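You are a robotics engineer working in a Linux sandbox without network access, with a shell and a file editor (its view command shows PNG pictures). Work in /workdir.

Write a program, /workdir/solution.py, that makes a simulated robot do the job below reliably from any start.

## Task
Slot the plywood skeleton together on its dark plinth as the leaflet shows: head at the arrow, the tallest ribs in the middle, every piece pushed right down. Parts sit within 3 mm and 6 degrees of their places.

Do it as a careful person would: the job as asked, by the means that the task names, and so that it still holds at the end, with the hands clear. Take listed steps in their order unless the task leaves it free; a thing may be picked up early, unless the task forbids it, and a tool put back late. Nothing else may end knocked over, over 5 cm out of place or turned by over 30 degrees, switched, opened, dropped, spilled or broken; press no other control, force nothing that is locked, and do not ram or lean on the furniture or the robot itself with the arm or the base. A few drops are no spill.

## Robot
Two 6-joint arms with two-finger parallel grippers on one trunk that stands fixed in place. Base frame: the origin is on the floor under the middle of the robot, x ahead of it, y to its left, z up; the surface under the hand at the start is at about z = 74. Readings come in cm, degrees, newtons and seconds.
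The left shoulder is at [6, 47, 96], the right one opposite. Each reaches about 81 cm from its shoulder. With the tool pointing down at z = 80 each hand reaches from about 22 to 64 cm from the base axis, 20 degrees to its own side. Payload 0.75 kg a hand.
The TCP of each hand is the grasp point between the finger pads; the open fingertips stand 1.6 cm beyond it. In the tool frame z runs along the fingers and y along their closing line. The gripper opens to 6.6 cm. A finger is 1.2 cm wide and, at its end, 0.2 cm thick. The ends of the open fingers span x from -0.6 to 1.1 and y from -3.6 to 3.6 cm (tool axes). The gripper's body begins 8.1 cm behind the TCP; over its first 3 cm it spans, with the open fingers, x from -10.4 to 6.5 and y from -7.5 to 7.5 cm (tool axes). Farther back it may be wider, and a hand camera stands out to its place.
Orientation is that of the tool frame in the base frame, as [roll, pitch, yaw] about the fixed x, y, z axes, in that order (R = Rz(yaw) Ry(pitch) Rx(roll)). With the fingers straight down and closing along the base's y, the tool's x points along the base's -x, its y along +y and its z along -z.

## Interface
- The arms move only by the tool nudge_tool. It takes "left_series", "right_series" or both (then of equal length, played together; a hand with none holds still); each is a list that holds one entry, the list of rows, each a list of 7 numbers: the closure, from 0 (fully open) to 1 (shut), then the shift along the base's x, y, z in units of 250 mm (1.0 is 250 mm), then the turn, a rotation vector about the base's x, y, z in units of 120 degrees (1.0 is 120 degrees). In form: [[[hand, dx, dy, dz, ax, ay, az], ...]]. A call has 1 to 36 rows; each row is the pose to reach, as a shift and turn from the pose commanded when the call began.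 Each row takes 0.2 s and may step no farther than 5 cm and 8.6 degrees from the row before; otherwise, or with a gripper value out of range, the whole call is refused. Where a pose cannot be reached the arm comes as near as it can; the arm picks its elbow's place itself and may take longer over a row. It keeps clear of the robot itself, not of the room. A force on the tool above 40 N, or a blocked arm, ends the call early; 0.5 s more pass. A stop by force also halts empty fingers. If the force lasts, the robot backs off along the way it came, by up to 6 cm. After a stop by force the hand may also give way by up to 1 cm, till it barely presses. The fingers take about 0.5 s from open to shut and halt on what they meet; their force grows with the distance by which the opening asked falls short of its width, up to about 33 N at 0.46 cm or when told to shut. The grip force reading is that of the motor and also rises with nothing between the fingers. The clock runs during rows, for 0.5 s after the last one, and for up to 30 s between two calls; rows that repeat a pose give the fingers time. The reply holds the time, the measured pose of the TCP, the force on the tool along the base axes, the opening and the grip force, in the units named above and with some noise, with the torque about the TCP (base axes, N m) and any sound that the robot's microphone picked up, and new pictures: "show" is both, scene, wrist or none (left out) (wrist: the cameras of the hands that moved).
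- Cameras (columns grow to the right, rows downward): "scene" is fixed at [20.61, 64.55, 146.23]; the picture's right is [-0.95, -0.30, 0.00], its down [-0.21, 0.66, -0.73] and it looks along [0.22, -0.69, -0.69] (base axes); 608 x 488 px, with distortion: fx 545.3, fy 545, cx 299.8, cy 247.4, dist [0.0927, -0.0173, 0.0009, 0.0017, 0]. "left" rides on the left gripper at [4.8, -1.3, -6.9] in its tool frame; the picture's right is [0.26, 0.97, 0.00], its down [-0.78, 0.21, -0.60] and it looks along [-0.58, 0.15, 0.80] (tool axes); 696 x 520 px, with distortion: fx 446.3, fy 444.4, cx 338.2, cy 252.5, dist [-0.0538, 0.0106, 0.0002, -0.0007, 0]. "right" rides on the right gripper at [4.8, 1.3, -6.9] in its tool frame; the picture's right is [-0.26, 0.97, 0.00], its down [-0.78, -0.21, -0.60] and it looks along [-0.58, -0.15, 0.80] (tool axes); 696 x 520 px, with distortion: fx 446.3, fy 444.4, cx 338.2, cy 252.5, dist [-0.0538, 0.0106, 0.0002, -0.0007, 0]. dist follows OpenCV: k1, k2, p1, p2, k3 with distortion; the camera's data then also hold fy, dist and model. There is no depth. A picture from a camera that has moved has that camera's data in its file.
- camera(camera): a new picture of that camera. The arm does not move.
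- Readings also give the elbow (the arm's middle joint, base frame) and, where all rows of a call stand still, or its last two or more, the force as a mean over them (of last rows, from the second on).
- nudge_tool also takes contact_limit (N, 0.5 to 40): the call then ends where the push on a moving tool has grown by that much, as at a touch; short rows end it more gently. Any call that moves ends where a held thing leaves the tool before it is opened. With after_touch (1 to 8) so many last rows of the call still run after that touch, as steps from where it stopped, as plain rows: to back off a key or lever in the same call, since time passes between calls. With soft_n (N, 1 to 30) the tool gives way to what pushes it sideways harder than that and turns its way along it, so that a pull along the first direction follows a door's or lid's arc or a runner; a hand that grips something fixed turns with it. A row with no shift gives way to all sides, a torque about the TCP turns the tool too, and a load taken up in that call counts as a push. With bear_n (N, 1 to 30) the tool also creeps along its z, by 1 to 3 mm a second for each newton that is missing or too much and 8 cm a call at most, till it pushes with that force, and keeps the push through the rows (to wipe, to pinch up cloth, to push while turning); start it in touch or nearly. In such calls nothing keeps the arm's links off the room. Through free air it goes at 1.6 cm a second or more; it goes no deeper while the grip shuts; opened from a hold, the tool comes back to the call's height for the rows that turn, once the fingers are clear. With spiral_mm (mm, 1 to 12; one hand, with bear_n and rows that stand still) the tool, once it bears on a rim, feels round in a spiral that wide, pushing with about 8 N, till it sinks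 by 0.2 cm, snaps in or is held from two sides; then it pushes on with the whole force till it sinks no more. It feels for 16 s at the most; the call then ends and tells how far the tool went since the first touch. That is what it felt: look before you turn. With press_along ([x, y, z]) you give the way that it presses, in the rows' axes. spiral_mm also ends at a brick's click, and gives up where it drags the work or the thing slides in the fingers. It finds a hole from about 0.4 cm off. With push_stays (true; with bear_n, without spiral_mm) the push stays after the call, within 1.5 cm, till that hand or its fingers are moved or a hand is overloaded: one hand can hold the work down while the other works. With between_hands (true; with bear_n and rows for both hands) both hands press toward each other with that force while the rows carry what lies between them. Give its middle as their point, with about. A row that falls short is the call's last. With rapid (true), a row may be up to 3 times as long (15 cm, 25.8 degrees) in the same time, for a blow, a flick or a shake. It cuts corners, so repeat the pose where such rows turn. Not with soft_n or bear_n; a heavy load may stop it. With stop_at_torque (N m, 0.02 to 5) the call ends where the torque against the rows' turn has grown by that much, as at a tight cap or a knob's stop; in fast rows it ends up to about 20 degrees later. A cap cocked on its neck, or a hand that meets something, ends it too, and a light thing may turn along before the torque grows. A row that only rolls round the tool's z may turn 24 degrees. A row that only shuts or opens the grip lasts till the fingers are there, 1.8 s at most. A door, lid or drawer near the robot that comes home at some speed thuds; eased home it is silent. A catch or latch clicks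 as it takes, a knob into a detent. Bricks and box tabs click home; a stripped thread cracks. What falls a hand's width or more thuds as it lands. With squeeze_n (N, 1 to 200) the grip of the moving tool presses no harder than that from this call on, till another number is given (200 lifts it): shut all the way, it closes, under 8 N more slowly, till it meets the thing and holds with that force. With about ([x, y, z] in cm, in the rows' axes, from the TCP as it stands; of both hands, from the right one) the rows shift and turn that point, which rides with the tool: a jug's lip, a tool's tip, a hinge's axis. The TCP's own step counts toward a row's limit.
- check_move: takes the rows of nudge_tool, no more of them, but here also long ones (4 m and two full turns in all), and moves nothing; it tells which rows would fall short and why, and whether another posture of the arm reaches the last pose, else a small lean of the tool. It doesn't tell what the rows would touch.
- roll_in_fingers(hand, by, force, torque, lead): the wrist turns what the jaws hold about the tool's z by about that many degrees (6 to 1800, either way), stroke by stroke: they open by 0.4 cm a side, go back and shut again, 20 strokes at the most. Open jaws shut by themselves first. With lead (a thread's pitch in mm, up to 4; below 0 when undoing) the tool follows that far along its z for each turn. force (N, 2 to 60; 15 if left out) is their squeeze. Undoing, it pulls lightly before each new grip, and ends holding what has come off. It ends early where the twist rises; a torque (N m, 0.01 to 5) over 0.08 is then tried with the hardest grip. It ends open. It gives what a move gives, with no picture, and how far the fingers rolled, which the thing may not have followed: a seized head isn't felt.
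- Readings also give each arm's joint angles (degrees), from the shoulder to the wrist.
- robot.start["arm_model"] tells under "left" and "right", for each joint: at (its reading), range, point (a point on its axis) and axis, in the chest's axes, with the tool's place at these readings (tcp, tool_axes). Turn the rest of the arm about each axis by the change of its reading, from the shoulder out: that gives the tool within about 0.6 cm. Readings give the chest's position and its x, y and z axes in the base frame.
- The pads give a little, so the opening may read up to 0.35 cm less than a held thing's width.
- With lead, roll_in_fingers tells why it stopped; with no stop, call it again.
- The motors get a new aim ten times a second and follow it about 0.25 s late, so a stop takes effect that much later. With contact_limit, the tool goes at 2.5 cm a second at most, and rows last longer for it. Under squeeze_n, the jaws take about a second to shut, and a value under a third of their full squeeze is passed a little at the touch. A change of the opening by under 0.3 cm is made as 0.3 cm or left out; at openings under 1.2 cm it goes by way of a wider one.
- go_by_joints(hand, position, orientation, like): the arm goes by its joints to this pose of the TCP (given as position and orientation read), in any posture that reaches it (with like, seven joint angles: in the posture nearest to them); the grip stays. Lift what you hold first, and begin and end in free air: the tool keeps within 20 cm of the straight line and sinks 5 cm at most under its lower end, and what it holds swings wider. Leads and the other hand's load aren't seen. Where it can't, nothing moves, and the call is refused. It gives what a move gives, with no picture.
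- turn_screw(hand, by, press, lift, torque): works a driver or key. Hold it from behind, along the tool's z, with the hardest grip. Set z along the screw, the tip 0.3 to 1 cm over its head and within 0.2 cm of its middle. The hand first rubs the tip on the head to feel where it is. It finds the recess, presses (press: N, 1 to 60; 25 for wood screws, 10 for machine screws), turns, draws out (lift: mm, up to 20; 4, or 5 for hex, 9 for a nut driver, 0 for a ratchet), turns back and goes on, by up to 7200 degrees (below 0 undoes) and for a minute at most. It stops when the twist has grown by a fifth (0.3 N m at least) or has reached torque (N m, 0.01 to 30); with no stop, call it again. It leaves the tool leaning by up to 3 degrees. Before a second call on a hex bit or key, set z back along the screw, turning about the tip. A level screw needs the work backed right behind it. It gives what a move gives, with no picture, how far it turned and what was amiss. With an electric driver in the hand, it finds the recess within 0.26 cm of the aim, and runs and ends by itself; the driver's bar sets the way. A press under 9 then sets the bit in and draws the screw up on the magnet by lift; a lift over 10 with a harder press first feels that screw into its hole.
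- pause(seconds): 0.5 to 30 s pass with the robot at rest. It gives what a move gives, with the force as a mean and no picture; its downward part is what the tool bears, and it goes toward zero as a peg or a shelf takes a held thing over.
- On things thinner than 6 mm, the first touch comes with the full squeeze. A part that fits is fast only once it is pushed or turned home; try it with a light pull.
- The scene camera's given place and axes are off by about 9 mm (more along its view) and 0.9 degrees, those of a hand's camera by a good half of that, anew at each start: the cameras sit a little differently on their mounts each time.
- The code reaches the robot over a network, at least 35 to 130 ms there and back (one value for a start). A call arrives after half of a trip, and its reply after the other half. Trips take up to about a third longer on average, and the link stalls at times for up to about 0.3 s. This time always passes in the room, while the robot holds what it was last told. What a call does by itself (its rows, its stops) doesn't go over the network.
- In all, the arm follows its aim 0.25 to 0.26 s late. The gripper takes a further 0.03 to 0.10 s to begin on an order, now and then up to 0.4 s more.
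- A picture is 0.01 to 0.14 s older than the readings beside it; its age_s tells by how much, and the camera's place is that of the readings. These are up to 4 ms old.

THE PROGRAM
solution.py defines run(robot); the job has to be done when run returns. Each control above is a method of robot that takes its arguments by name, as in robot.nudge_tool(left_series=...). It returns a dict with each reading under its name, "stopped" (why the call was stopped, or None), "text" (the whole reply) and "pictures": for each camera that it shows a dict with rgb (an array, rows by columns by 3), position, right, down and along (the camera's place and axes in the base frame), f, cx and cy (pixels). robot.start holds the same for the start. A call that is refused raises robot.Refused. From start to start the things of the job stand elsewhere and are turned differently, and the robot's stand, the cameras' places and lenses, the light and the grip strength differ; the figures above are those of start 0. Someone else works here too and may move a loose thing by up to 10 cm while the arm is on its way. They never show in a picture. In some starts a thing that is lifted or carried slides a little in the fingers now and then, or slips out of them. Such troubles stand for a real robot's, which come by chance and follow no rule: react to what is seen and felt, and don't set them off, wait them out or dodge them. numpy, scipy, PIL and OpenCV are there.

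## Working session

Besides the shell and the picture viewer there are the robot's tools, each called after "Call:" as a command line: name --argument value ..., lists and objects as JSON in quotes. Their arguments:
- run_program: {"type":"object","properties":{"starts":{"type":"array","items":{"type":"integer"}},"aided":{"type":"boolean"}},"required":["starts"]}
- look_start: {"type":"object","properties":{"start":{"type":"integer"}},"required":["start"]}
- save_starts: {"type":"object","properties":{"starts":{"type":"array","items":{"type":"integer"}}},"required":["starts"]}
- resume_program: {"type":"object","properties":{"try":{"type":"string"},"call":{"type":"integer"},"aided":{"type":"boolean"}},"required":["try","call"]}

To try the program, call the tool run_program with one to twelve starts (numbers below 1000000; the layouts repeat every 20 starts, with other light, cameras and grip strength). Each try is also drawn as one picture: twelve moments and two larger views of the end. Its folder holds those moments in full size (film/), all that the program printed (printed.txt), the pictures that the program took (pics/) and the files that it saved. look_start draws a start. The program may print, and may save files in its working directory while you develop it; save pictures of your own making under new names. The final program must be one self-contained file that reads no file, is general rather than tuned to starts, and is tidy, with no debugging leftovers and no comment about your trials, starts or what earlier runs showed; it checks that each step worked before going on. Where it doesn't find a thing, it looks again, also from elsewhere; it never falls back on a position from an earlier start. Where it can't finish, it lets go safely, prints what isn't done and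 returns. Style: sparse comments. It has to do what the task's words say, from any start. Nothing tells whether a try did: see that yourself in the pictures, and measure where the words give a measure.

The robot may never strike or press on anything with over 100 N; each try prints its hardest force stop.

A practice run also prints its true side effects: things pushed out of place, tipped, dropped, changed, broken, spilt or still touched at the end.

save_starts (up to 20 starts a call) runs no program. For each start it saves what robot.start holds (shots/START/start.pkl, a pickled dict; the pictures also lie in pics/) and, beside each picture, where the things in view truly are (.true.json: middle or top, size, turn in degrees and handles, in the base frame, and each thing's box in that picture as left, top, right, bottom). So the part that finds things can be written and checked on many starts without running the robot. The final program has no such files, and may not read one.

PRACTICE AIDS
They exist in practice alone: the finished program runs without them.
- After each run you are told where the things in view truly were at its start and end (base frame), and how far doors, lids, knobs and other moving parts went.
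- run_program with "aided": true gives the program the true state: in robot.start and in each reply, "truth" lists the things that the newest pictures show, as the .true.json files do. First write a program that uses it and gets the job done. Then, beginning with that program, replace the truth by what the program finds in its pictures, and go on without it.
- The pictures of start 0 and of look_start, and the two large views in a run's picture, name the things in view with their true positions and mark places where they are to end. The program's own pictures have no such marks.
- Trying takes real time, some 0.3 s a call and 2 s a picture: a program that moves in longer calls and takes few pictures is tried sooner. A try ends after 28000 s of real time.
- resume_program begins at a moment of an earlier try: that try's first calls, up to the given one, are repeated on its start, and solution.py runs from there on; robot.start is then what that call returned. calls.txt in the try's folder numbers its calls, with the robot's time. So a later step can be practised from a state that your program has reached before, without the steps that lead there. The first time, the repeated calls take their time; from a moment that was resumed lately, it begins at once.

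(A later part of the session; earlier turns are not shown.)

```bash
cd /workdir; cat src/e_arm.py src/g_room.py src/h_plan.py
```

```text
# ---------------------------------------------------------------- arms

JOINTS = [0, 1, 3, 4, 5, 6]
TIPS = shift(0.39, 0, 1.52)
DOWN = turn(y=180)
WRIST = (-0.39, 0, -21.5)
OPEN, EMPTY, LONGEST = 6.6, 0.2, 59.3
WANDER = np.array([0.07, 0.07, 0.07, 0.17, 0.17, 0.17])
IN_HAND = np.array([0.15, 0.05, 0.15, 1.5, 2.5, 1.8])


class Arm:
    """Poses are those of the hand's frame (between the fingertips), as the filter believes them."""

    def __init__(self, world, side):
        self.world, self.side, self.sign = world, side, 1 if side == 'left' else -1
        start = world.robot.start
        model, chest = start['arm_model'][side], np.array(start['chest position'])
        self.zero, self.range = np.array(model['at'])[JOINTS], np.array(model['range'])[JOINTS]
        self.pivots, axes = np.array(model['point'])[JOINTS] + chest, np.array(model['axis'])[JOINTS]
        self.axes = axes / norm(axes, axis=1)[:, None]
        self.tool = pose(model['tcp'] + chest, Rotation.from_matrix(np.transpose(model['tool_axes'])).as_matrix())
        self.errors = world.allot(np.array([2, 2, 2, 2, 2, 2, 0, 1, 1.5, 1.5, 1.5, 0.0]))
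        self.wander = world.allot(WANDER)
        self.q, self.opening, self.mount_found = self.zero, OPEN, False
        self.read(start)
        self.home, self.aim = self.q, self.q + self.friction(self.q)[0]
        self.forget_lag()
        picture = start['pictures'][side]
        given = pose(picture['position'], np.c_[picture['right'], picture['down'], picture['along']])
        mount = inv(self.reading @ TIPS) @ given
        mount = pose((4.4, -1.26 * self.sign, -8.435), Rotation.from_matrix(mount[:3, :3]).as_matrix())
        self.camera = Body(world, 'camera').attach(self, mount, (0.4, 0.4, 0.65, 0.4, 0.4, 0.4))
        self.fingers, self.palm = [finger(1), finger(-1)], palm(self.sign)

    def chain(self, q):
        """The tool's pose, and each joint's axis and a point on it."""
        R, t, axes, pivots = np.eye(3), np.zeros(3), [], []
        for axis, pivot, angle in zip(self.axes, self.pivots, q - self.zero):
            axes.append(R @ axis)
            pivots.append(R @ pivot + t)
            step = rot(axis * angle)
            t, R = t + R @ (pivot - step @ pivot), R @ step
        return pose(t, R) @ self.tool, np.array(axes), np.array(pivots)

    @staticmethod
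    def levers(axes, pivots, point):
        return (axes[:, 0] * (point[1] - pivots[:, 1]) - axes[:, 1] * (point[0] - pivots[:, 0])) / 40

    def hand(self, q):
        T, axes, pivots = self.chain(q)
        errors, levers = self.world.x[self.errors], self.levers(axes, pivots, T[:3, 3])
        T, axes, pivots = self.chain(q + errors[:6] - errors[6:] * levers)
        return T @ TIPS @ twist(self.world.x[self.wander]), axes, pivots, levers

    def pose(self):
        key = self.q.tobytes() + self.world.x[self.errors.start:self.wander.stop].tobytes()
        if key != getattr(self, 'key', None):
            self.key, self.posed = key, self.hand(self.q)
        return self.posed[0].copy()

    def jacobian(self):
        J = np.zeros((6, len(self.world.x)))
        J[:, self.wander] = adjoint(self.pose())
        _, axes, pivots, levers = self.posed
        screws = np.c_[np.cross(pivots, axes) * RAD, axes].T
        J[:, self.errors] = np.c_[screws, -screws * levers]
        return J

    def pieces(self, T=None, gap=None):
        T, gap = self.pose() if T is None else T, self.gap if gap is None else gap
        return [(self.palm, T)] + [(shape, T @ shift(y=side * gap / 2)) for side, shape in zip((1, -1), self.fingers)]

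    def load(self):
        return next((body for body in self.world.bodies if body.parent is self), None)

    def hold(self, part, local):
        part.attach(self, local, IN_HAND, inv(local))

    def cloud(self, gap=None, loaded=True):
        """Points on the hand and on what it holds, in the hand's frame."""
        items = self.pieces(np.eye(4), gap) + [(body.shape, body.local()) for body in [self.load()] if body and loaded]
        return np.vstack([apply(T, shape.points) for shape, T in items])

    def links(self, q):
        pivots = self.hand(q)[2]
        return np.r_[np.linspace(pivots[1], pivots[2], 10), np.linspace(pivots[2], pivots[4], 12)]

    def stretch(self, T):
        return norm(apply(T, WRIST) - self.pivots[1])

    def reach(self, T, seed=None):
        """Joint angles that reach the pose with something to spare, or None."""
        if not 22 < self.stretch(T) < LONGEST + 2.5:
            return None
        q, miss = self.solve(T, self.home if seed is None else seed)
        pivots = self.chain(q)[2]
        spare = min((q - self.range[:, 0]).min(), (self.range[:, 1] - q).min(), q[4] - 12)
        return q if miss < 0.1 and spare > 4 and norm(pivots[4] - pivots[1]) < LONGEST else None

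    def solve(self, goal, q, model=None):
        """Joint angles for the pose, starting from q, and by how much they miss it."""
        weights = np.array([1, 1, 1, 0.35, 0.35, 0.35])
        for _ in range(40):
            T, axes, pivots = (model or self.hand)(q)[:3]
            miss = offset(T, goal) * weights
            J = np.c_[np.cross(axes, T[:3, 3] - pivots) * RAD, axes].T * weights[:, None]
            step = np.linalg.solve(J.T @ J + 2e-4 * np.eye(6), J.T @ miss)
            q, before = np.clip(q + step / max(1, abs(step).max() / 20), *self.range.T), q
            if abs(q - before).max() < 0.01:
                break
        return q, norm(miss)

    def read(self, reply):
        turned = Rotation.from_euler('xyz', reply[self.side + '_orientation'], degrees=True)
        self.reading = pose(reply[self.side + '_position'], turned.as_matrix())
        self.gap = reply[self.side + '_finger_gap']
        self.force = np.array(reply[self.side + '_contact_force'])
        q = self.solve(self.reading, np.array(reply[self.side + '_joint angles'])[JOINTS], self.chain)[0]
        world, kept = self.world, np.exp(-(norm(q - self.q) + 0.2) / 40)
        world.x[self.wander] *= kept
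        world.P[self.wander] *= kept
        world.P[:, self.wander] *= kept
        world.P[self.wander, self.wander] += np.diag((1 - kept ** 2) * WANDER ** 2)
        self.q = q

    def friction(self, q):
        """The aim that holds each joint against its weight, and the further aim that sets it moving."""
        _, axes, pivots = self.chain(q)
        lever = self.levers(axes, pivots, pivots[4])
        return lever * (0, 1.2, 0.4, 0, 0, 0), np.array([0.14, 0.55 + 0.52 * abs(lever[1]), 0.5, 0.18, 0.22, 0.18])

    def forget_lag(self):
        self.lag, self.lag_doubt = np.zeros((6, 2)), np.tile(np.diag([0.4, 0.12]) ** 2, (6, 1, 1))

    def aim_for(self, q, ways):
        weight, slack = self.friction(q)
        return q + weight + self.lag[:, 0] + ways * np.maximum(slack + self.lag[:, 1], 0)

    def learn_lag(self, ways, travel):
        for j, error in enumerate(self.aim - self.aim_for(self.q, ways)):
            h, C = np.array([1, ways[j]]), self.lag_doubt[j]
            C += np.diag([(0.04 + 0.008 * travel) ** 2, (0.002 * travel) ** 2])
            if ways[j] and abs(error) < 3:
                gain = C @ h / (h @ C @ h + 0.16 ** 2)
                self.lag[j] += gain * error
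                C -= np.outer(gain, h @ C)

    def play(self, aims, **options):
        """Sends joint aims as rows."""
        poses, before = [], self.chain(self.aim)[0]
        for aim in aims:
            T = self.chain(aim)[0]
            d = offset(before, T)
            count = int(max(norm(d[:3]) / 4.8, norm(d[3:]) / 8.3)) + 1
            poses += [moved(before, d * (i + 1) / count) for i in range(count)]
            before = T
        before = self.chain(self.aim)[0]
        for part in np.array_split(poses, (len(poses) + 35) // 36):
            rows = [[1 - self.opening / OPEN, *(offset(before, T) / np.repeat((25, 120), 3)).tolist()] for T in part]
            try:
                reply = self.world.robot.nudge_tool(**{self.side + '_series': [rows]}, **options)
            except self.world.robot.Refused as refusal:
                raise Trouble(f'a move of the {self.side} arm was refused: {refusal}')
            self.world.read(reply)
            before = part[-1]
            if reply['stopped'] or 'out of reach' in reply['text']:
                self.aim = self.q + self.friction(self.q)[0] * (not reply['stopped'])
                self.forget_lag()
                raise Trouble(f'the {self.side} arm was stopped: {reply["stopped"] or "out of reach"}')
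        self.aim = aims[-1]
        if (part := self.load()) and self.gap < EMPTY:
            part.parent = None
            raise Trouble(f'the {part.name} slipped out of the fingers')

    def glide(self, path, free=True):
        """Moves through close joint angles, taking up each joint's slack where it turns round."""
        start = before = mark = self.q
        ways, aims = np.zeros(6), []
        for q in path:
            going = abs(q - mark) > 0.045
            turned = going & (np.sign(q - mark) != ways)
            ways, mark = np.where(going, np.sign(q - mark), ways), np.where(going, q, mark)
            if not aims and len(path) > 1 and turned[1:3].any():
                aims.append(self.aim_for(before, 0.8 * ways))
            aims.append(self.aim_for(q, ways))
            before = q
        self.play(aims + aims[-1:] * int(norm(before - start) > 4))
        if free:
            self.learn_lag(ways, norm(before - start))

    def follow(self, poses, free=True):
        path = [self.q]
        for T in poses:
            path.append(self.solve(T, path[-1])[0])
        self.glide(path[1:], free)

    def move(self, goal, step=1.0, free=True):
        here = self.pose()
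        d = offset(here, goal)
        count = max(int(max(norm(d[:3]), norm(d[3:]) / 3) / step + 0.99), 1)
        self.follow([moved(here, d * (i + 1) / count) for i in range(count)], free)

    def miss(self, goal, point=(0, 0, 0)):
        return norm(offset(self.pose() @ pose(point), goal @ pose(point)) * (1, 1, 0.4, 0.06, 0.06, 0.06))

    def settle(self, goal, within, point=(0, 0, 0), tries=5, free=True):
        """Moves until that point of the hand is within the distance of its goal."""
        for _ in range(tries):
            if self.miss(goal, point) < within:
                break
            self.move(goal, free=free)

    def jaws(self, opening, squeeze=200):
        self.opening = float(np.clip(opening, 0, OPEN))
        self.play([self.aim_for(self.q, np.zeros(6))] * 2, squeeze_n=squeeze)

    def open(self):
        if self.gap < OPEN - 0.5:
            self.jaws(OPEN)


def hand_at(p, yaw, tilt):
    """Fingers down, then tilted to point toward the heading `yaw`; the camera trails on the near side."""
    return pose(p) @ turn(z=yaw) @ turn(y=-tilt) @ DOWN


# ---------------------------------------------------------------- ways through the room

class Room:
    """What an arm has to keep clear of."""

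    def __init__(self, arm, without=(), alone=False, moved=()):
        world, other = arm.world, arm.world.other(arm)
        poses = {body: body.pose() for body in world.known() if body.parent is not arm and body not in without}
        poses.update(moved)
        things = [(body.shape, T) for body, T in poses.items()] + [(TRUNK, np.eye(4))]
        self.things = [(shape, inv(T)) for shape, T in things]
        corners = [apply(T, np.vstack([face for face, _ in shape.faces])) for shape, T in things]
        self.boxes = np.array([(c.min(0), c.max(0)) for c in corners]).reshape(-1, 2, 3)
        self.floor = world.table.pose()[2, 3]
        self.top = max([self.floor + 13] + [c[:, 2].max() for c, (s, _) in zip(corners, things) if s.colour == 'wood'])
        self.arm, self.others = arm, []
        if not alone:
            self.avoid(other, [other.q])

    def avoid(self, other, postures, thickness=2.5, cloud=None):
        cloud = other.cloud() if cloud is None else cloud
        hands = np.vstack([apply(other.hand(q)[0], cloud) for q in postures])
        links = np.vstack([other.links(q) for q in postures])
        self.others = [(cKDTree(hands), thickness), (cKDTree(links), 4.5 + thickness)]

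    def apart(self, q):
        """How far the arm's links keep from the other arm."""
        links = self.arm.links(q)
        return min([tree.query(links)[0].min() - thickness - 4.5 for tree, thickness in self.others], default=9)

    def admits(self, T, spare=0):
        """Whether the arm reaches the pose with its links clear of the other arm."""
        return (q := self.arm.reach(T)) is not None and self.apart(q) > spare

    def clearance(self, points, within=4.0):
        least = min(within, points[:, 2].min() - self.floor)
        near = ((self.boxes[:, 0] < points.max(0) + least) & (self.boxes[:, 1] > points.min(0) - least)).all(1)
        for i in np.flatnonzero(near):
            low, high = self.boxes[i]
            close = points[((points > low - max(least, 0)) & (points < high + max(least, 0))).all(1)]
            if len(close):
                least = min(least, self.things[i][0].distance(apply(self.things[i][1], close), max(least, 0.01)))
        for tree, thickness in self.others:
            least = min(least, tree.query(points[::2], distance_upper_bound=within + thickness)[0].min() - thickness)
        return least


def within_reach(arm, T):
    """The pose, drawn toward the shoulder if it lies too far out."""
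    way = apply(T, WRIST) - arm.pivots[1]
    far = np.sqrt(max((LONGEST - 1.5) ** 2 - way[2] ** 2, 100))
    return pose(way * (1, 1, 0) * min(far / norm(way[:2]) - 1, 0)) @ T


def climb(arm, room, cloud, q):
    """Postures that lead up from q, each step where there is most room, and how low the hand reaches in each."""
    def step(x, y):
        after = arm.solve(within_reach(arm, shift(x, y, 2.5) @ T), postures[-1])[0]
        return room.clearance(apply(arm.hand(after)[0], cloud), 2.4) - 0.1 * np.hypot(x, y), after

    postures, bottoms = [q], []
    while True:
        T = arm.hand(postures[-1])[0]
        bottoms.append(apply(T, cloud)[:, 2].min())
        if bottoms[-1] > room.top + 7 or len(postures) > 10:
            return postures, np.array(bottoms)
        steps = [step(0, 0)]
        steps += [step(x, y) for x, y in ((0.7, 0), (-0.7, 0), (0, 0.7), (0, -0.7)) if steps[0][0] < 2.3]
        postures.append(max(steps, key=lambda item: item[0])[1])


def routes(arm, end, room, cloud):
    """Lists of postures from here to the end, the better ones first. A load is carried as low as may be."""
    distance = norm(offset(arm.pose(), arm.hand(end)[0]) * (1, 1, 0.3, 0.2, 0.2, 0.2))
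    if distance < 10:
        yield [arm.q, end]
    climbs, random = [climb(arm, room, cloud, q) for q in (arm.q, end)], np.random.default_rng(0)

    def up_to(level):
        return [postures[:1 + (bottoms < level).sum()] for postures, bottoms in climbs]

    low = np.arange(max(bottoms[0] for _, bottoms in climbs) - 0.5, room.top + 7, 2.5)
    for level in [*low[:9 * bool(arm.load())], room.top + 2, room.top + 6, *low]:
        out, back = up_to(level)
        yield out + back[::-1]
    for _ in range(40):
        ends, aside = up_to(room.top + random.uniform(-8, 8)), pose(random.normal((-6, 8 * arm.sign, 2), (7, 7, 3)))
        middle = [arm.solve(within_reach(arm, aside @ arm.hand(way[-1])[0]), way[-1])[0] for way in ends]
        yield ends[0] + middle + ends[1][::-1]


def paced(arm, corners, room, cloud, margins, wanted):
    """Rows of joint angles through the corners, shorter where things are near; None if the way is not free."""
    marks = np.array([apply(arm.hand(q)[0], box((0, 6), (0, 6), (0, -20))) for q in corners])
    lengths = np.maximum(norm(np.diff(marks, axis=0), axis=2).max(1), abs(np.diff(corners, axis=0)).max(1) / 2.2)
    along = np.r_[0, np.cumsum(lengths + 1e-6)]
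    path, s, step = [], 0, 0.8
    while s < along[-1]:
        s = min(s + step, along[-1])
        path.append(np.array([np.interp(s, along, angles) for angles in np.transpose(corners)]))
        free = min(room.clearance(apply(arm.hand(path[-1])[0], cloud)), room.apart(path[-1]))
        if free < min(wanted, margins[0] - 0.25 + 0.1 * s, margins[1] - 0.25 + 0.1 * (along[-1] - s)):
            return None
        step = min(np.clip(free, 0.8, 3.4), step + 0.7, 0.8 + 0.4 * (along[-1] - s))
    return path


def free_way(arm, goal, thickness=2.5):
    end, other = arm.reach(goal), arm.world.other(arm)
    if end is None:
        raise Trouble(f'the {arm.side} arm cannot reach there')
    room, cloud = Room(arm, alone=True), arm.cloud()
    room.avoid(other, [other.q], thickness)
    margins = [min(room.clearance(apply(T, cloud)), room.apart(q)) for T, q in ((arm.pose(), arm.q), (goal, end))]
    for wanted, give in ((1.8, 0), (0.7, 0.3)):
        for corners in routes(arm, end, room, cloud):
            if path := paced(arm, corners, room, cloud, np.subtract(margins, give), wanted):
                return path


def travel(arm, goal):
    if not (path := free_way(arm, goal) or free_way(arm, goal, 1.3)):
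        raise Trouble(f'the {arm.side} arm finds no free way')
    arm.glide(path)


def first_free(arm, poses, room, cloud, wanted):
    for T in (within_reach(arm, T) for T in poses):
        if room.clearance(apply(T, cloud)) > wanted and arm.reach(T) is not None:
            return T
    raise Trouble(f'the {arm.side} arm finds no room there')


def park(arm):
    """Sends the arm off to the side; the other one goes first if it bars the way."""
    def rest(mover):
        return hand_at((30, 34 * mover.sign, 103), -25 * mover.sign, 5)

    for mover in (arm, arm.world.other(arm)):
        if min(arm.miss(rest(arm)), mover.miss(rest(mover))) > 3 and (path := free_way(mover, rest(mover))):
            mover.glide(path)
    if arm.miss(rest(arm)) > 3:
        travel(arm, rest(arm))


def make_way(arm, poses):
    """Sends the other arm off if it stands near the way through these poses."""
    room, cloud = Room(arm, arm.world.bodies), arm.cloud()
    postures = [arm.q] + [arm.solve(within_reach(arm, raised(T, h)), arm.home)[0] for T in poses for h in (10, 0)]
    passed = [q for a, b in zip(postures, postures[1:]) for q in np.linspace(a, b, 5)[1:]]
    if min(min(room.clearance(apply(arm.hand(q)[0], cloud), 2), room.apart(q)) for q in passed) < 2:
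        park(arm.world.other(arm))


def looking_at(arm, point, yaw, dip, distance):
    """The hand's pose that shows the point a little below the open fingers."""
    camera = pose(point) @ turn(z=yaw) @ turn(y=90 + dip) @ shift(z=-distance) @ turn(y=-7) @ turn(z=90)
    return camera @ inv(arm.camera.local())


def vantage(arm, frame, subjects, keep_off=(), unlike=()):
    """A free pose from which the camera measures the subjects well at the frame, above all along its y.

    The other hand is to pass the poses `keep_off`, and is taken to stand at the first of them.
    """
    world, other, point = arm.world, arm.world.other(arm), frame[:3, 3]
    room, cloud, scene = Room(arm), arm.cloud(), world.known()
    room.avoid(other, [other.q] + [other.solve(T, other.q)[0] for T in keep_off])
    ground = room.boxes[[shape.colour in ('grey', 'brown', 'wood') for shape, _ in room.things], :, 1]
    way = point - arm.pivots[1]
    ahead, options = np.arctan2(way[1], way[0]) / RAD, []
    for aside, dip in itertools.product(range(-60, 61, 20), (28, 42, 58)):
        for distance in (15, 18, 22, 27, 33):
            T = looking_at(arm, point, ahead + aside, dip, distance)
            P = apply(T, cloud)
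            unknown = (P[:, 1] < ground.min()) | (P[:, 1] > ground.max())
            if P[unknown, 2].min(initial=999) > room.floor + 13 and room.clearance(P, 2.1) > 2 and room.admits(T, 2):
                options.append(T)
                break
    stand = next(iter(keep_off), other.pose())
    poses = [stand @ body.local() if body.parent is other else body.pose() for body in scene]
    items = [(body.shape, T) for body, T in zip(scene, poses)] + other.pieces(stand)
    wooden = np.array([shape.colour == 'wood' for shape, _ in items] + [False] * 4)

    def doubt(T):
        to_camera, view, total = inv(T @ arm.camera.local()), arm.view, 0
        view.render([(shape, to_camera @ M) for shape, M in items + arm.pieces(T)])
        for group in subjects:
            information = np.diag(np.repeat((10.0, 0.2), 3))
            for i in map(scene.index, group):
                P, N, bare = view.samples(items[i][0], to_camera @ poses[i], i, real=False)
                if len(P) >= 20:
                    u, G = view.motion(apply(inv(frame) @ poses[i], P), to_camera @ frame)
                    G, weight = (G * N[..., None]).sum(1), np.where(wooden[view.at(view.item, u + 2 * N)], 0.2, 1)
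                    information += without_swell(G, weight * 4 / max(1, len(P) / 100), bare).T @ G
            total += np.diag(np.linalg.inv(information)) @ (0.3, 1, 0.3, 0.001, 0.001, 0.001)
        return total * 3 ** sum(norm(offset(T, old)[3:]) < 25 for old in unlike)

    if not options:
        raise Trouble(f'the {arm.side} camera finds no place to look from')
    return min(options, key=doubt)


# ---------------------------------------------------------------- places and grips

class Place:
    """Where a piece is to sit on a base. It first meets something `lead` above that, near its point `seat`."""

    def __init__(self, name, base, nominal, seat, lead, supports=()):
        self.name, self.base, self.nominal, self.lead, self.supports = name, base, nominal, lead, supports
        self.seat, self.part = np.array([0, 0, seat]), None
        self.overhangs = bool(supports) and abs(nominal[0, 3]) > 9
        self.play = 2.0 if base.name != 'plinth' else 0.0

    def pose(self):
        shifts = []
        for support in self.supports:
            joint = apply(inv(support.nominal) @ self.nominal, self.seat) * (1, 0, 1)
            shifts.append(apply(support.part.offset(self.base), joint) - apply(support.nominal, joint))
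        return self.base.pose() @ pose(np.mean(shifts or [np.zeros(3)], 0)) @ self.nominal

    def fill(self, part):
        """Takes the piece to sit here. From the backbone on, the skeleton's pieces go with one another."""
        parent = self.supports[0].part if len(self.supports) == 1 else self.base
        along = shift(np.clip(self.error(part)[0], -self.play, self.play))
        self.part = part.attach(parent, inv(parent.pose()) @ self.pose() @ along, SEATED * 1.5, pose(self.seat))
        for legs in self.supports if len(self.supports) == 2 else ():
            legs.part.attach(part, inv(part.pose()) @ legs.part.pose(), SEATED, shift(z=5.5))

    def vacate(self):
        for body in self.part.family()[::-1]:
            body.attach(self.base, body.offset(self.base), SEATED)
        self.part = None

    def error(self, part):
        return untwist(about(-self.seat, inv(self.pose()) @ part.pose()))

    def takes(self, part):
        error = self.error(part)
        across = np.hypot(max(abs(error[0]) - self.play, 0), error[1])
        return abs(error[2]) < 0.3 and across < 0.35 and norm(error[3:]) < 6.5 + 2 * self.play


def leaflet_steps(base):
    def across(name, x, z, seat, lead, supports=()):
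        return Place(name, base, shift(x, 0, z) @ turn(z=90), seat, lead, supports)

    legs = [across('pair of legs', x, 0.5, 0, 0.9) for x in (-9, 9)]
    spine = [Place('backbone', base, shift(z=5), 1, 2.6, legs)]
    ribs = [[across(name, way * x, 4, 3.6, 2.8, spine) for way in (-1, 1)] for name, x in zip(RIBS, (1, 3, 5, 7))]
    tails = [across('tail bone', x, z, 1.5, 2.8, spine) for x, z in ((14, 4.2), (11.6, 5.2))]
    neck = [across('neck crosspiece', -13.4, 7.2, 1.4, 2.4, spine)]
    skulls = [Place('skull half', base, shift(-13.4, y, 7.6), 1.4, 2.4, neck) for y in (-1.4, 1.4)]
    return [legs, spine, *ribs, tails[:1], tails[1:], neck, skulls]


def free_grooves(part, racks):
    middle = (part.shape.outline[:, 0].max() + part.shape.outline[:, 0].min()) / 2
    places = []
    for rack in racks:
        shape = rack.shape
        taken = [body.local()[1, 3] for body in part.world.bodies if body.parent is rack and body is not part]
        places += [Place(part.name, rack, shift(0, y, shape.floor) @ turn(z=yaw) @ shift(-middle), 0, shape.top - shape.floor)
                   for y in shape.grooves if all(abs(y - other) > 1 for other in taken)
                   for yaw in (0, 180)[:1 + (part.name not in SYMMETRIC)]]
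    return places


# Spots to grip, in the piece's plane: x, z, the width across its edges (0: by its faces) and a cost.
SPOTS = {name: [(1.5, 3.6, 0, 0), (1.8, 3.6, 0, 0.3), (2, 3.4, 0, 0.5), (0, height - 1.3, 0, 0.5)] +
         [(0, height - 1.7, 1.35, 3)] * (height > 8) for name, height in RIBS.items()}
SPOTS.update({'pair of legs': [(0, 4.2, 0, 0), (1.8, 4.2, 0, 0.6)],
              'backbone': [(x, 2.05, 0, (x / 6) ** 2) for x in (0, 2, -2, 4, -4, 6, -6)],
              'tail bone': [(0, 3.1, 0, 0), (1.1, 1, 0, 0.8)],
              'neck crosspiece': [(0, 1.4, 5, 3), (1.5, 1.2, 0, 0)],
              'skull half': [(-1.3, 2, 0, 0), (-0.3, 2.7, 0, 0.6), (-2.9, 1.9, 0, 0.8)]})


class Grip:
    """The hand's pose in the piece's frame, and the side from which it comes.

    A leaning hand turns the piece square to its pads.
    """

    def __init__(self, held, width, cost, lean=0, away=(0, 0, 1)):
        self.held, self.local, self.width, self.cost, self.away = held, held @ turn(x=lean), width, cost, np.array(away)
        self.opening, self.release = min(width + 1.3, OPEN), width + 0.65

    def backed(self, distance):
        return pose(self.away * distance) @ self.local


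def upright_grips(name):
    leans = (0, 5, -5, 10, -10, 15, -15) if name == 'backbone' else (0,)
    for (x, z, width, cost), yaw, tilt, lean in itertools.product(SPOTS[name], (0, 180), range(-40, 61, 5), leans):
        for side in (1, -1) if name in SYMMETRIC and x else (1,):
            held = hand_at((side * x, 0, z), yaw + 90 * (width > 0), tilt)
            yield Grip(held, width or PLY, cost + (tilt / 45) ** 2 + 0.4 * (tilt < 0) + (lean / 7) ** 2, lean)


class Move:
    """One arm takes a piece with a grip and brings it to a place, perhaps turned round."""

    def __init__(self, arm, part, grip, place, flip, cost):
        self.arm, self.part, self.grip, self.place, self.flip, self.cost = arm, part, grip, place, flip, cost


def best_move(arm, part, start, places, grips, room=None):
    """The cheapest way for the arm to bring the piece to one of the places, from the start pose or from its hand."""
    flips = [np.eye(4)] + [turn(z=180)] * (part.name in SYMMETRIC)
    targets = [(place, flip, place.pose() @ flip) for place in places for flip in flips]
    options = []
    for grip in grips:
        first = [start @ grip.backed(h) for h in (0, 2.5) if start is not None]
        far = max(map(arm.stretch, first), default=0)
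        for place, flip, target in targets if far < LONGEST + 2 else ():
            second = [raised(target @ grip.held, h) for h in (0.15, place.lead + 1.2)]
            stretch = max(far, *map(arm.stretch, second))
            way = second[0][:3, 3] - arm.pivots[1]
            easy = hand_at(way, np.arctan2(way[1], way[0]) / RAD, 20)
            if stretch < LONGEST + 2:
                twisted = max(norm(offset(easy, T)[3:]) for T in first[:1] + second[:1])
                cost = grip.cost + ramp(stretch, 54, 62) ** 2 * 1.5 + (twisted / 130) ** 2
                options.append((Move(arm, part, grip, place, flip, cost), first, second))
    empty, best, seen = Room(arm, [part], alone=True), None, {}
    room = room or Room(arm, alone=True, moved={part: start} if start is not None else {})
    for move, first, second in sorted(options, key=lambda option: option[0].cost):
        limit = best.cost if best else 9
        if move.cost > limit:
            break
        if move.grip not in seen:
            cloud = arm.cloud(move.grip.opening, False)
            free = min((room.clearance(apply(T, cloud), 0.6) for T in first), default=0.6)
            seen[move.grip] = free if free > 0.2 and all(room.admits(T) for T in first) else -1
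        free = seen[move.grip]
        if free > 0.2:
            cloud = arm.cloud(move.grip.release, False)
            free = min(free, *(empty.clearance(apply(T, cloud), 0.6) for T in second))
        move.cost += 3 * (0.6 - free) + 6 * max(0.1 - free, 0)
        if free > -0.15 and move.cost < limit and all(empty.admits(T) for T in second):
            best = move
    return best


def plan(world, parts, places, racks):
    """The moves that bring one of the pieces to one of the places, by way of a free groove if need be."""
    def direct(part, start):
        moves = (best_move(arm, part, start, places, upright_grips(part.name)) for arm in world.arms)
        return [move for move in moves if move]

    plans = [[move] for part in parts for move in direct(part, part.pose())]
    for part in parts if min([moves[0].cost for moves in plans], default=9) > 3.5 else ():
        for groove in sorted(free_grooves(part, racks), key=lambda groove: abs(groove.pose()[1, 3]))[:6]:
            for last in direct(part, groove.pose()):
                first = best_move(world.other(last.arm), part, part.pose(), [groove], upright_grips(part.name))
                plans += [[first, last]] if first else []
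    if not plans:
        raise Trouble(f'no arm can bring the {places[0].name} to its place')
    return min(plans, key=lambda moves: sum(move.cost + 1 for move in moves))
```

```bash
cd /workdir; cat src/i_job.py src/j_job.py
```

```text
# ---------------------------------------------------------------- taking and fitting pieces

TIPPED = np.array([0.01, 0.01, 0.01, 0.3, 1.2, 0.3])
LEAN = 10


def see(arm, base, part, doubt, frame=np.eye(4)):
    """Takes a picture and fits the base with what stands on it, and then the piece, more loosely if need be."""
    world, view = arm.world, arm.world.look(arm)
    bodies = [body for body in base.family() if body is not part] + [part]
    for body in bodies:
        body.loosen(NUDGED * 0.05 if body is base else SEATED * 0.1)
    shares = world.observe(view, bodies)
    for factor in (1, 3):
        if shares[part] == 0:
            before = world.snapshot()
            part.loosen(doubt * factor, frame)
            shares.update(world.observe(view, [part], 0.65))
            if not shares[part]:
                world.restore(before)
    return shares


def pick(move):
    arm, part, grip, base = move.arm, move.part, move.grip, move.part.root()

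    def hand(distance):
        return part.pose() @ grip.backed(distance)

    make_way(arm, [hand(0)])
    travel(arm, first_free(arm, map(hand, np.arange(4, 30, 1.5)), Room(arm), arm.cloud(OPEN), 2))
    arm.open()
    base.loosen(NUDGED)
    part.loosen(IN_GROOVE * (0.3, 1, 1, 1, 1, 1))
    shares = see(arm, base, part, SEATED * 1.5)
    if not (shares[base] or shares[part]) or shares[part] == 0:
        raise Trouble(f'the {part.name} is not where it was')
    arm.jaws(grip.opening)
    travel(arm, hand(2.5))
    arm.settle(hand(2.5), 0.2, tries=2)
    arm.move(hand(0.05), 0.7)
    arm.settle(hand(0), 0.13, tries=3)
    arm.jaws(0)
    if not -0.4 < arm.gap - grip.width < 0.25:
        raise Trouble(f'the fingers did not close on the {part.name}')
    slip = untwist(inv(arm.pose()) @ hand(0)) * (1, 0, 1, 0, 1, 0)
    arm.hold(part, twist(slip) @ inv(grip.held))
    arm.move(raised(arm.pose(), 3.2), 0.6)
    base.loosen(NUDGED)


def lay_down(arm):
    """Lowers the load onto a free spot of the table and lets it go."""
    room, cloud, here = Room(arm), arm.cloud(), arm.pose()
    height = here[2, 3] + room.floor + 0.15 - apply(here, cloud)[:, 2].min()
    room.floor -= 20
    spots = [pose((x, y, height), here[:3, :3]) for x in range(34, 57, 3) for y in range(-24, 25, 3)]
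    for T in sorted(spots, key=lambda T: -room.clearance(apply(T, cloud), 8)):
        if room.admits(T) and room.admits(raised(T, 3)):
            travel(arm, raised(T, 3))
            arm.move(T, 0.5, False)
            arm.load().parent = None
            return arm.jaws(arm.gap + 2)
    raise Trouble(f'the {arm.side} arm finds no spot to put its load down')


class Fitting:
    """Sets a held piece into its place, while the other hand's camera watches."""

    def __init__(self, move):
        self.move, self.arm, self.part, self.place = move, move.arm, move.part, move.place
        self.world, self.base, self.lead = move.arm.world, move.place.base, move.place.lead
        self.watcher, self.vantages, self.aside = self.world.other(self.arm), [], 0.0
        T = self.place.pose()
        self.way = np.sign(T[:3, 1] @ (self.arm.pivots[1] - T[:3, 3]))
        self.slant = (0, 0) if self.place.supports else (-0.28, LEAN)

    def hand(self, lift, aside=0.0, lean=0.0):
        leaning = about((0, self.way * PLY / 2, 0), turn(x=-self.way * lean))
        return self.place.pose() @ shift(0, self.way * aside, lift) @ leaning @ inv(self.part.local())

    def error(self):
        return self.place.error(self.part) * (1, self.way, 1, 1, 1, 1)

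    def see(self, arm):
        return see(arm, self.base, self.part, IN_HAND * 2, inv(self.part.local()))

    def look(self):
        """Looks after a touch; gives the piece's shift and turn from its place."""
        self.base.loosen(NUDGED)
        self.part.loosen(IN_HAND, inv(self.part.local()))
        self.world.P[self.arm.wander, self.arm.wander] += np.diag(WANDER ** 2)
        for support in self.place.supports:
            support.part.loosen(SEATED, pose(support.seat))
        if self.place.overhangs:
            spine = next(body for body in self.base.family() if body.name == 'backbone')
            spine.loosen(TIPPED, shift(9 * np.sign(self.place.nominal[0, 3]), 0, -4))
        for again in range(3):
            if again:
                self.watch([self.arm.pose()])
            if self.see(self.watcher)[self.part]:
                return self.error()
        raise Trouble(f'the {self.part.name} does not show in the fingers')

    def arrive(self):
        poses = [self.hand(self.lead + h, *self.slant) for h in np.arange(1.5, 30)]
        above = first_free(self.arm, poses, Room(self.arm, alone=True), self.arm.cloud(), 0.9)
        make_way(self.arm, [above])
        travel(self.arm, above)

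    def watch(self, poses=()):
        """Brings the other camera to a place that it has not had yet."""
        frame = self.place.pose() @ pose(self.place.seat + (0, 0, min(self.lead, 1)))
        others = [body for body in self.base.family() if body is not self.part]
        self.vantages.append(vantage(self.watcher, frame, [[self.part], others], poses, self.vantages))
        travel(self.watcher, self.vantages[-1])
        self.watcher.open()
        self.base.loosen(NUDGED)

    def sight(self):
        for _ in range(3):
            self.watch([self.hand(0.8, *self.slant), self.hand(self.lead, *self.slant), self.hand(0)])
            self.see(self.arm)
            shares = self.see(self.watcher)
            if shares.pop(self.part) and np.mean([share for share in shares.values() if share is not None] or 0) > 0.4:
                return
        raise Trouble(f'the {self.part.name} or its place does not show where it should')

    def hover(self):
        arm = self.arm
        arm.move(self.hand(self.lead + 0.45, *self.slant))
        self.see(arm)
        self.see(self.watcher)
        goal, seat = self.hand(self.lead + 0.4, *self.slant), apply(self.part.local(), self.place.seat)
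        arm.settle(goal, 0.08, seat)
        if arm.miss(goal, seat) > 0.5 or arm.solve(self.hand(0), arm.q)[1] > 0.1:
            raise Trouble(f'the {self.part.name} cannot be held over its place with this grip')

    def lower(self, lift, gain=0.0):
        """Goes down over the slot; with a gain, learns how far the arm drifts along the backbone."""
        self.arm.move(self.hand(lift, self.aside), 0.3, False)
        self.aside = np.clip(self.aside - gain * self.error()[1], -0.35, 0.35)

    def into_slot(self):
        self.lower(1.75, 0.4)
        error = self.look()
        for lift in (1.65, 1.55, 1.5):
            if norm(error[:2]) > 0.1 or error[2] > 2:
                self.lower(lift, 0.35)
                error = self.error()
        if norm(error[:2]) > 0.4:
            return False
        if self.place.overhangs:
            self.arm.jaws(0, 1)  # held this lightly, a blocked piece slides in the fingers rather than tip the skeleton
        for lift in (0.75, 0.55, 0.35, 0.15) if self.place.overhangs else (0.1,):
            self.lower(min(lift, error[2] - 0.05))
            expected, error = self.error()[2], self.look()
            if error[2] < 0.25 or error[2] > max(expected + 0.15, 0.85):
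                break
            self.aside *= error[2] > 0.85
        self.aside -= 0.1 * np.sign(error[1]) * (abs(error[1]) > 0.1)
        return error[2] < 0.6

    def into_mortise(self):
        """Leans the piece so that its lower edge dips in, slides it to the far wall and rights it there."""
        def glide(*stations):
            self.arm.follow([self.hand(self.lead + z, y, lean) for y, z, lean in stations], False)

        glide(*((y, z, LEAN) for y, z in ((-0.28, 0.1), (-0.26, -0.15), (-0.1, -0.3), (0.15, -0.4), (0.4, -0.45))))
        push = 0.4
        while (error := self.look())[1] < -0.07 and push < 1:
            push += 0.3
            glide((push, -0.45, LEAN))
        if abs(error[0]) > 0.22 + self.place.play or abs(error[1]) > 0.2:
            return False
        glide(*((push * k, z, lean) for k, z, lean in
                ((1, -0.5, 8), (0.9, -0.55, 6), (0.8, -0.6, 4), (0.7, -0.7, 2), (0.5, -0.8, 0), (0.2, -0.9, 0))))
        return self.look()[2] < self.lead - 0.3

    def let_go(self):
        arm, part, place = self.arm, self.part, self.place
        if not place.overhangs:
            arm.move(self.hand(-0.3), 0.3, False)
        back = (part.pose() @ self.move.flip)[:3, :3] @ self.move.grip.away
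        place.fill(part)
        arm.jaws(self.move.grip.release)
        arm.move(within_reach(arm, pose(3 * back) @ arm.pose()), 0.7)
        self.base.loosen(NUDGED)
        for again in range(3):
            if again:
                park(arm)
                self.watch()
                part.loosen(SEATED, pose(place.seat))
            if see(self.watcher, self.base, part, SEATED * 2, pose(place.seat))[part] and place.takes(part):
                return
        place.vacate()
        raise Trouble(f'the {part.name} does not sit in its place')

    def withdraw(self):
        if self.arm.load():
            self.arm.jaws(0)
            self.arm.move(raised(self.arm.pose(), max(self.lead + 0.5 - self.error()[2], 0.1)), 0.5, False)

    def run(self):
        self.arm.hold(self.part, self.part.local() @ self.move.flip)
        self.arrive()
        for attempt in range(8):
            if attempt in (0, 1, 4):
                self.sight()
            self.hover()
            try:
                if self.into_slot() if self.place.supports else self.into_mortise():
                    return self.let_go()
            finally:
                self.withdraw()
        raise Trouble(f'the {self.part.name} does not go in')


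# ---------------------------------------------------------------- the job

# Places of the left hand for a look over the table, with heading and tilt; the right hand mirrors them.
SURVEY = [((36, 12, 101), -30, -5), ((19, 12, 102), -15, 8), ((19, 32, 102), -15, 8), ((33, 44, 102), -100, 10),
          ((50, 26, 98), -100, 5)]
TRIES = 10


class Job:
    def __init__(self, robot):
        self.world = world = World(robot)
        self.plinth, self.holder = world.add('plinth', plinth()), world.add('holder', holder())
        self.leaflet = world.add('leaflet', leaflet())
        self.racks = [world.add('rack', rack(7)) for _ in range(2)]
        self.steps = leaflet_steps(self.plinth)
        self.places = [place for step in self.steps for place in step]
        self.parts = [world.add(place.name, SHAPES[place.name]) for place in self.places]
        self.spine = next(part for part in self.parts if part.name == 'backbone')
        self.random = np.random.default_rng(0)
        for arm in world.arms:
            world.look(arm, robot.start['pictures'][arm.side])

    def loose(self):
        return [part for part in self.parts if all(place.part is not part for place in self.places)]

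    def due(self):
        """The free places of the leaflet's first unfinished step."""
        return next(filter(None, ([place for place in step if not place.part] for step in self.steps)), [])

    def grooves(self, part):
        return free_grooves(part, [self.holder] if part is self.spine else self.racks)

    def look_from(self, arm, poses, stray):
        views = []
        park(self.world.other(arm))
        for T in poses:
            T = moved(T, self.random.uniform(-1, 1, 6) * (4, 6, 1, 0, 0, 15) * stray)
            if arm.reach(T) is not None:
                travel(arm, T)
                arm.open()
                views.append(self.world.look(arm))
        return views

    def look_round(self, stray):
        return [view for arm in self.world.arms for view in self.look_from(
            arm, [hand_at((x, y * arm.sign, z), yaw * arm.sign, tilt) for (x, y, z), yaw, tilt in SURVEY], stray)]

    def look_along(self, body, stray):
        T = body.pose()
        arm = min(self.world.arms, key=lambda arm: arm.stretch(T))
        poses = [looking_at(arm, apply(T, (0, end * body.shape.width / 4, 3)), heading(T) + way * 60, 58, 29)
                 for way, end in ((1, 1), (1, -1), (-1, -1), (-1, 1))]
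        return self.look_from(arm, poses, stray / 2)

    def take_stock(self, stray):
        """Finds out where everything is."""
        world, loose = self.world, self.loose()
        views = self.look_round(stray)
        for part in loose:
            part.parent = None
        if not (still_there(world, views, self.plinth) or find_plinth(world, views, self.plinth)):
            raise Trouble('the plinth was not found')
        for body in self.racks:
            body.parent = body.parent if still_there(world, views, body) else None
        if not all(body.parent or find_rack(world, views, body) for body in self.racks):
            raise Trouble('a rack was not found')
        if self.spine in loose:
            self.spine.attach(self.holder, shift(z=self.holder.shape.floor), IN_GROOVE)
            if not confirm(world, views, self.holder, holder_places(world, views), [self.spine]):
                self.spine.parent = None
        if not self.leaflet.parent:
            confirm(world, views, self.leaflet, leaflet_places(world, views), [self.leaflet])
        refit(world, views, [body for body in world.known() if body is not self.leaflet])
        self.check(views)
        racked = [part for part in self.loose() if not part.parent and part is not self.spine]
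        if racked:
            views += [view for body in self.racks[::-1] for view in self.look_along(body, stray)]
            name_parts(world, views, self.racks, racked)
        for part in self.loose():
            if not part.parent:
                raise Trouble(f'the {part.name} was not found')

    def check(self, views):
        """Gives the places whose pieces do not sit, and vacates those that bear nothing."""
        filled = [place for place in self.places if place.part]
        for place in filled:
            place.part.loosen(SEATED, pose(place.seat))
        gone = refit(self.world, views, self.plinth.family())
        faults = [place for place in filled if place.part in gone or not place.takes(place.part)]
        for place in faults[::-1]:
            if not any(other.part and place in other.supports for other in self.places):
                part = place.part
                place.vacate()
                part.parent = None if part in gone else part.parent
        return faults

    def stow(self):
        """Empties the hands: what they hold goes back into a groove, or else onto the table."""
        for arm in self.world.arms:
            if not arm.load() and not arm.opening:
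                arm.jaws(arm.gap + 1)
        for arm in self.world.arms:
            if part := arm.load():
                try:
                    arm.jaws(0)
                    move = best_move(arm, part, None, self.grooves(part), [Grip(inv(part.local()), arm.gap, 0)])
                    if move:
                        Fitting(move).run()
                except Trouble as trouble:
                    print(f'Trouble while putting back: {trouble}.')
            if arm.load():
                lay_down(arm)

    def build(self):
        while places := self.due():
            parts = [part for part in self.loose() if part.name == places[0].name]
            for move in plan(self.world, parts, places, self.racks):
                pick(move)
                Fitting(move).run()

    def inspect(self):
        views = []
        for arm in self.world.arms:
            park(self.world.other(arm))
            poses = []
            for x in (-11, 11):
                frame = self.plinth.pose() @ shift(x, 0, 7) @ turn(z=90)
                poses.append(vantage(arm, frame, [self.plinth.family()], unlike=poses * 2))
            views += self.look_from(arm, poses, 0)
        return self.check(views)

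    def work(self):
        """Gives what is left undone."""
        for attempt in range(TRIES):
            try:
                self.stow()
                self.take_stock(attempt > 0)
                self.build()
                faults = self.inspect()
                if not self.due():
                    return [f'the {place.name} does not sit right' for place in faults]
            except Trouble as trouble:
                print(f'Trouble: {trouble}.')
        return [f'the {place.name} is not in its place' for place in self.places if not place.part] or ['the last check']

    def leave(self):
        for step in (self.stow, *(lambda arm=arm: park(arm) for arm in self.world.arms)):
            try:
                step()
            except Trouble as trouble:
                print(f'Trouble while leaving: {trouble}.')


def run(robot):
    job = Job(robot)
    undone = job.work()
    job.leave()
    print('Not done: ' + '; '.join(undone) + '.' if undone else 'The skeleton is complete.')
```

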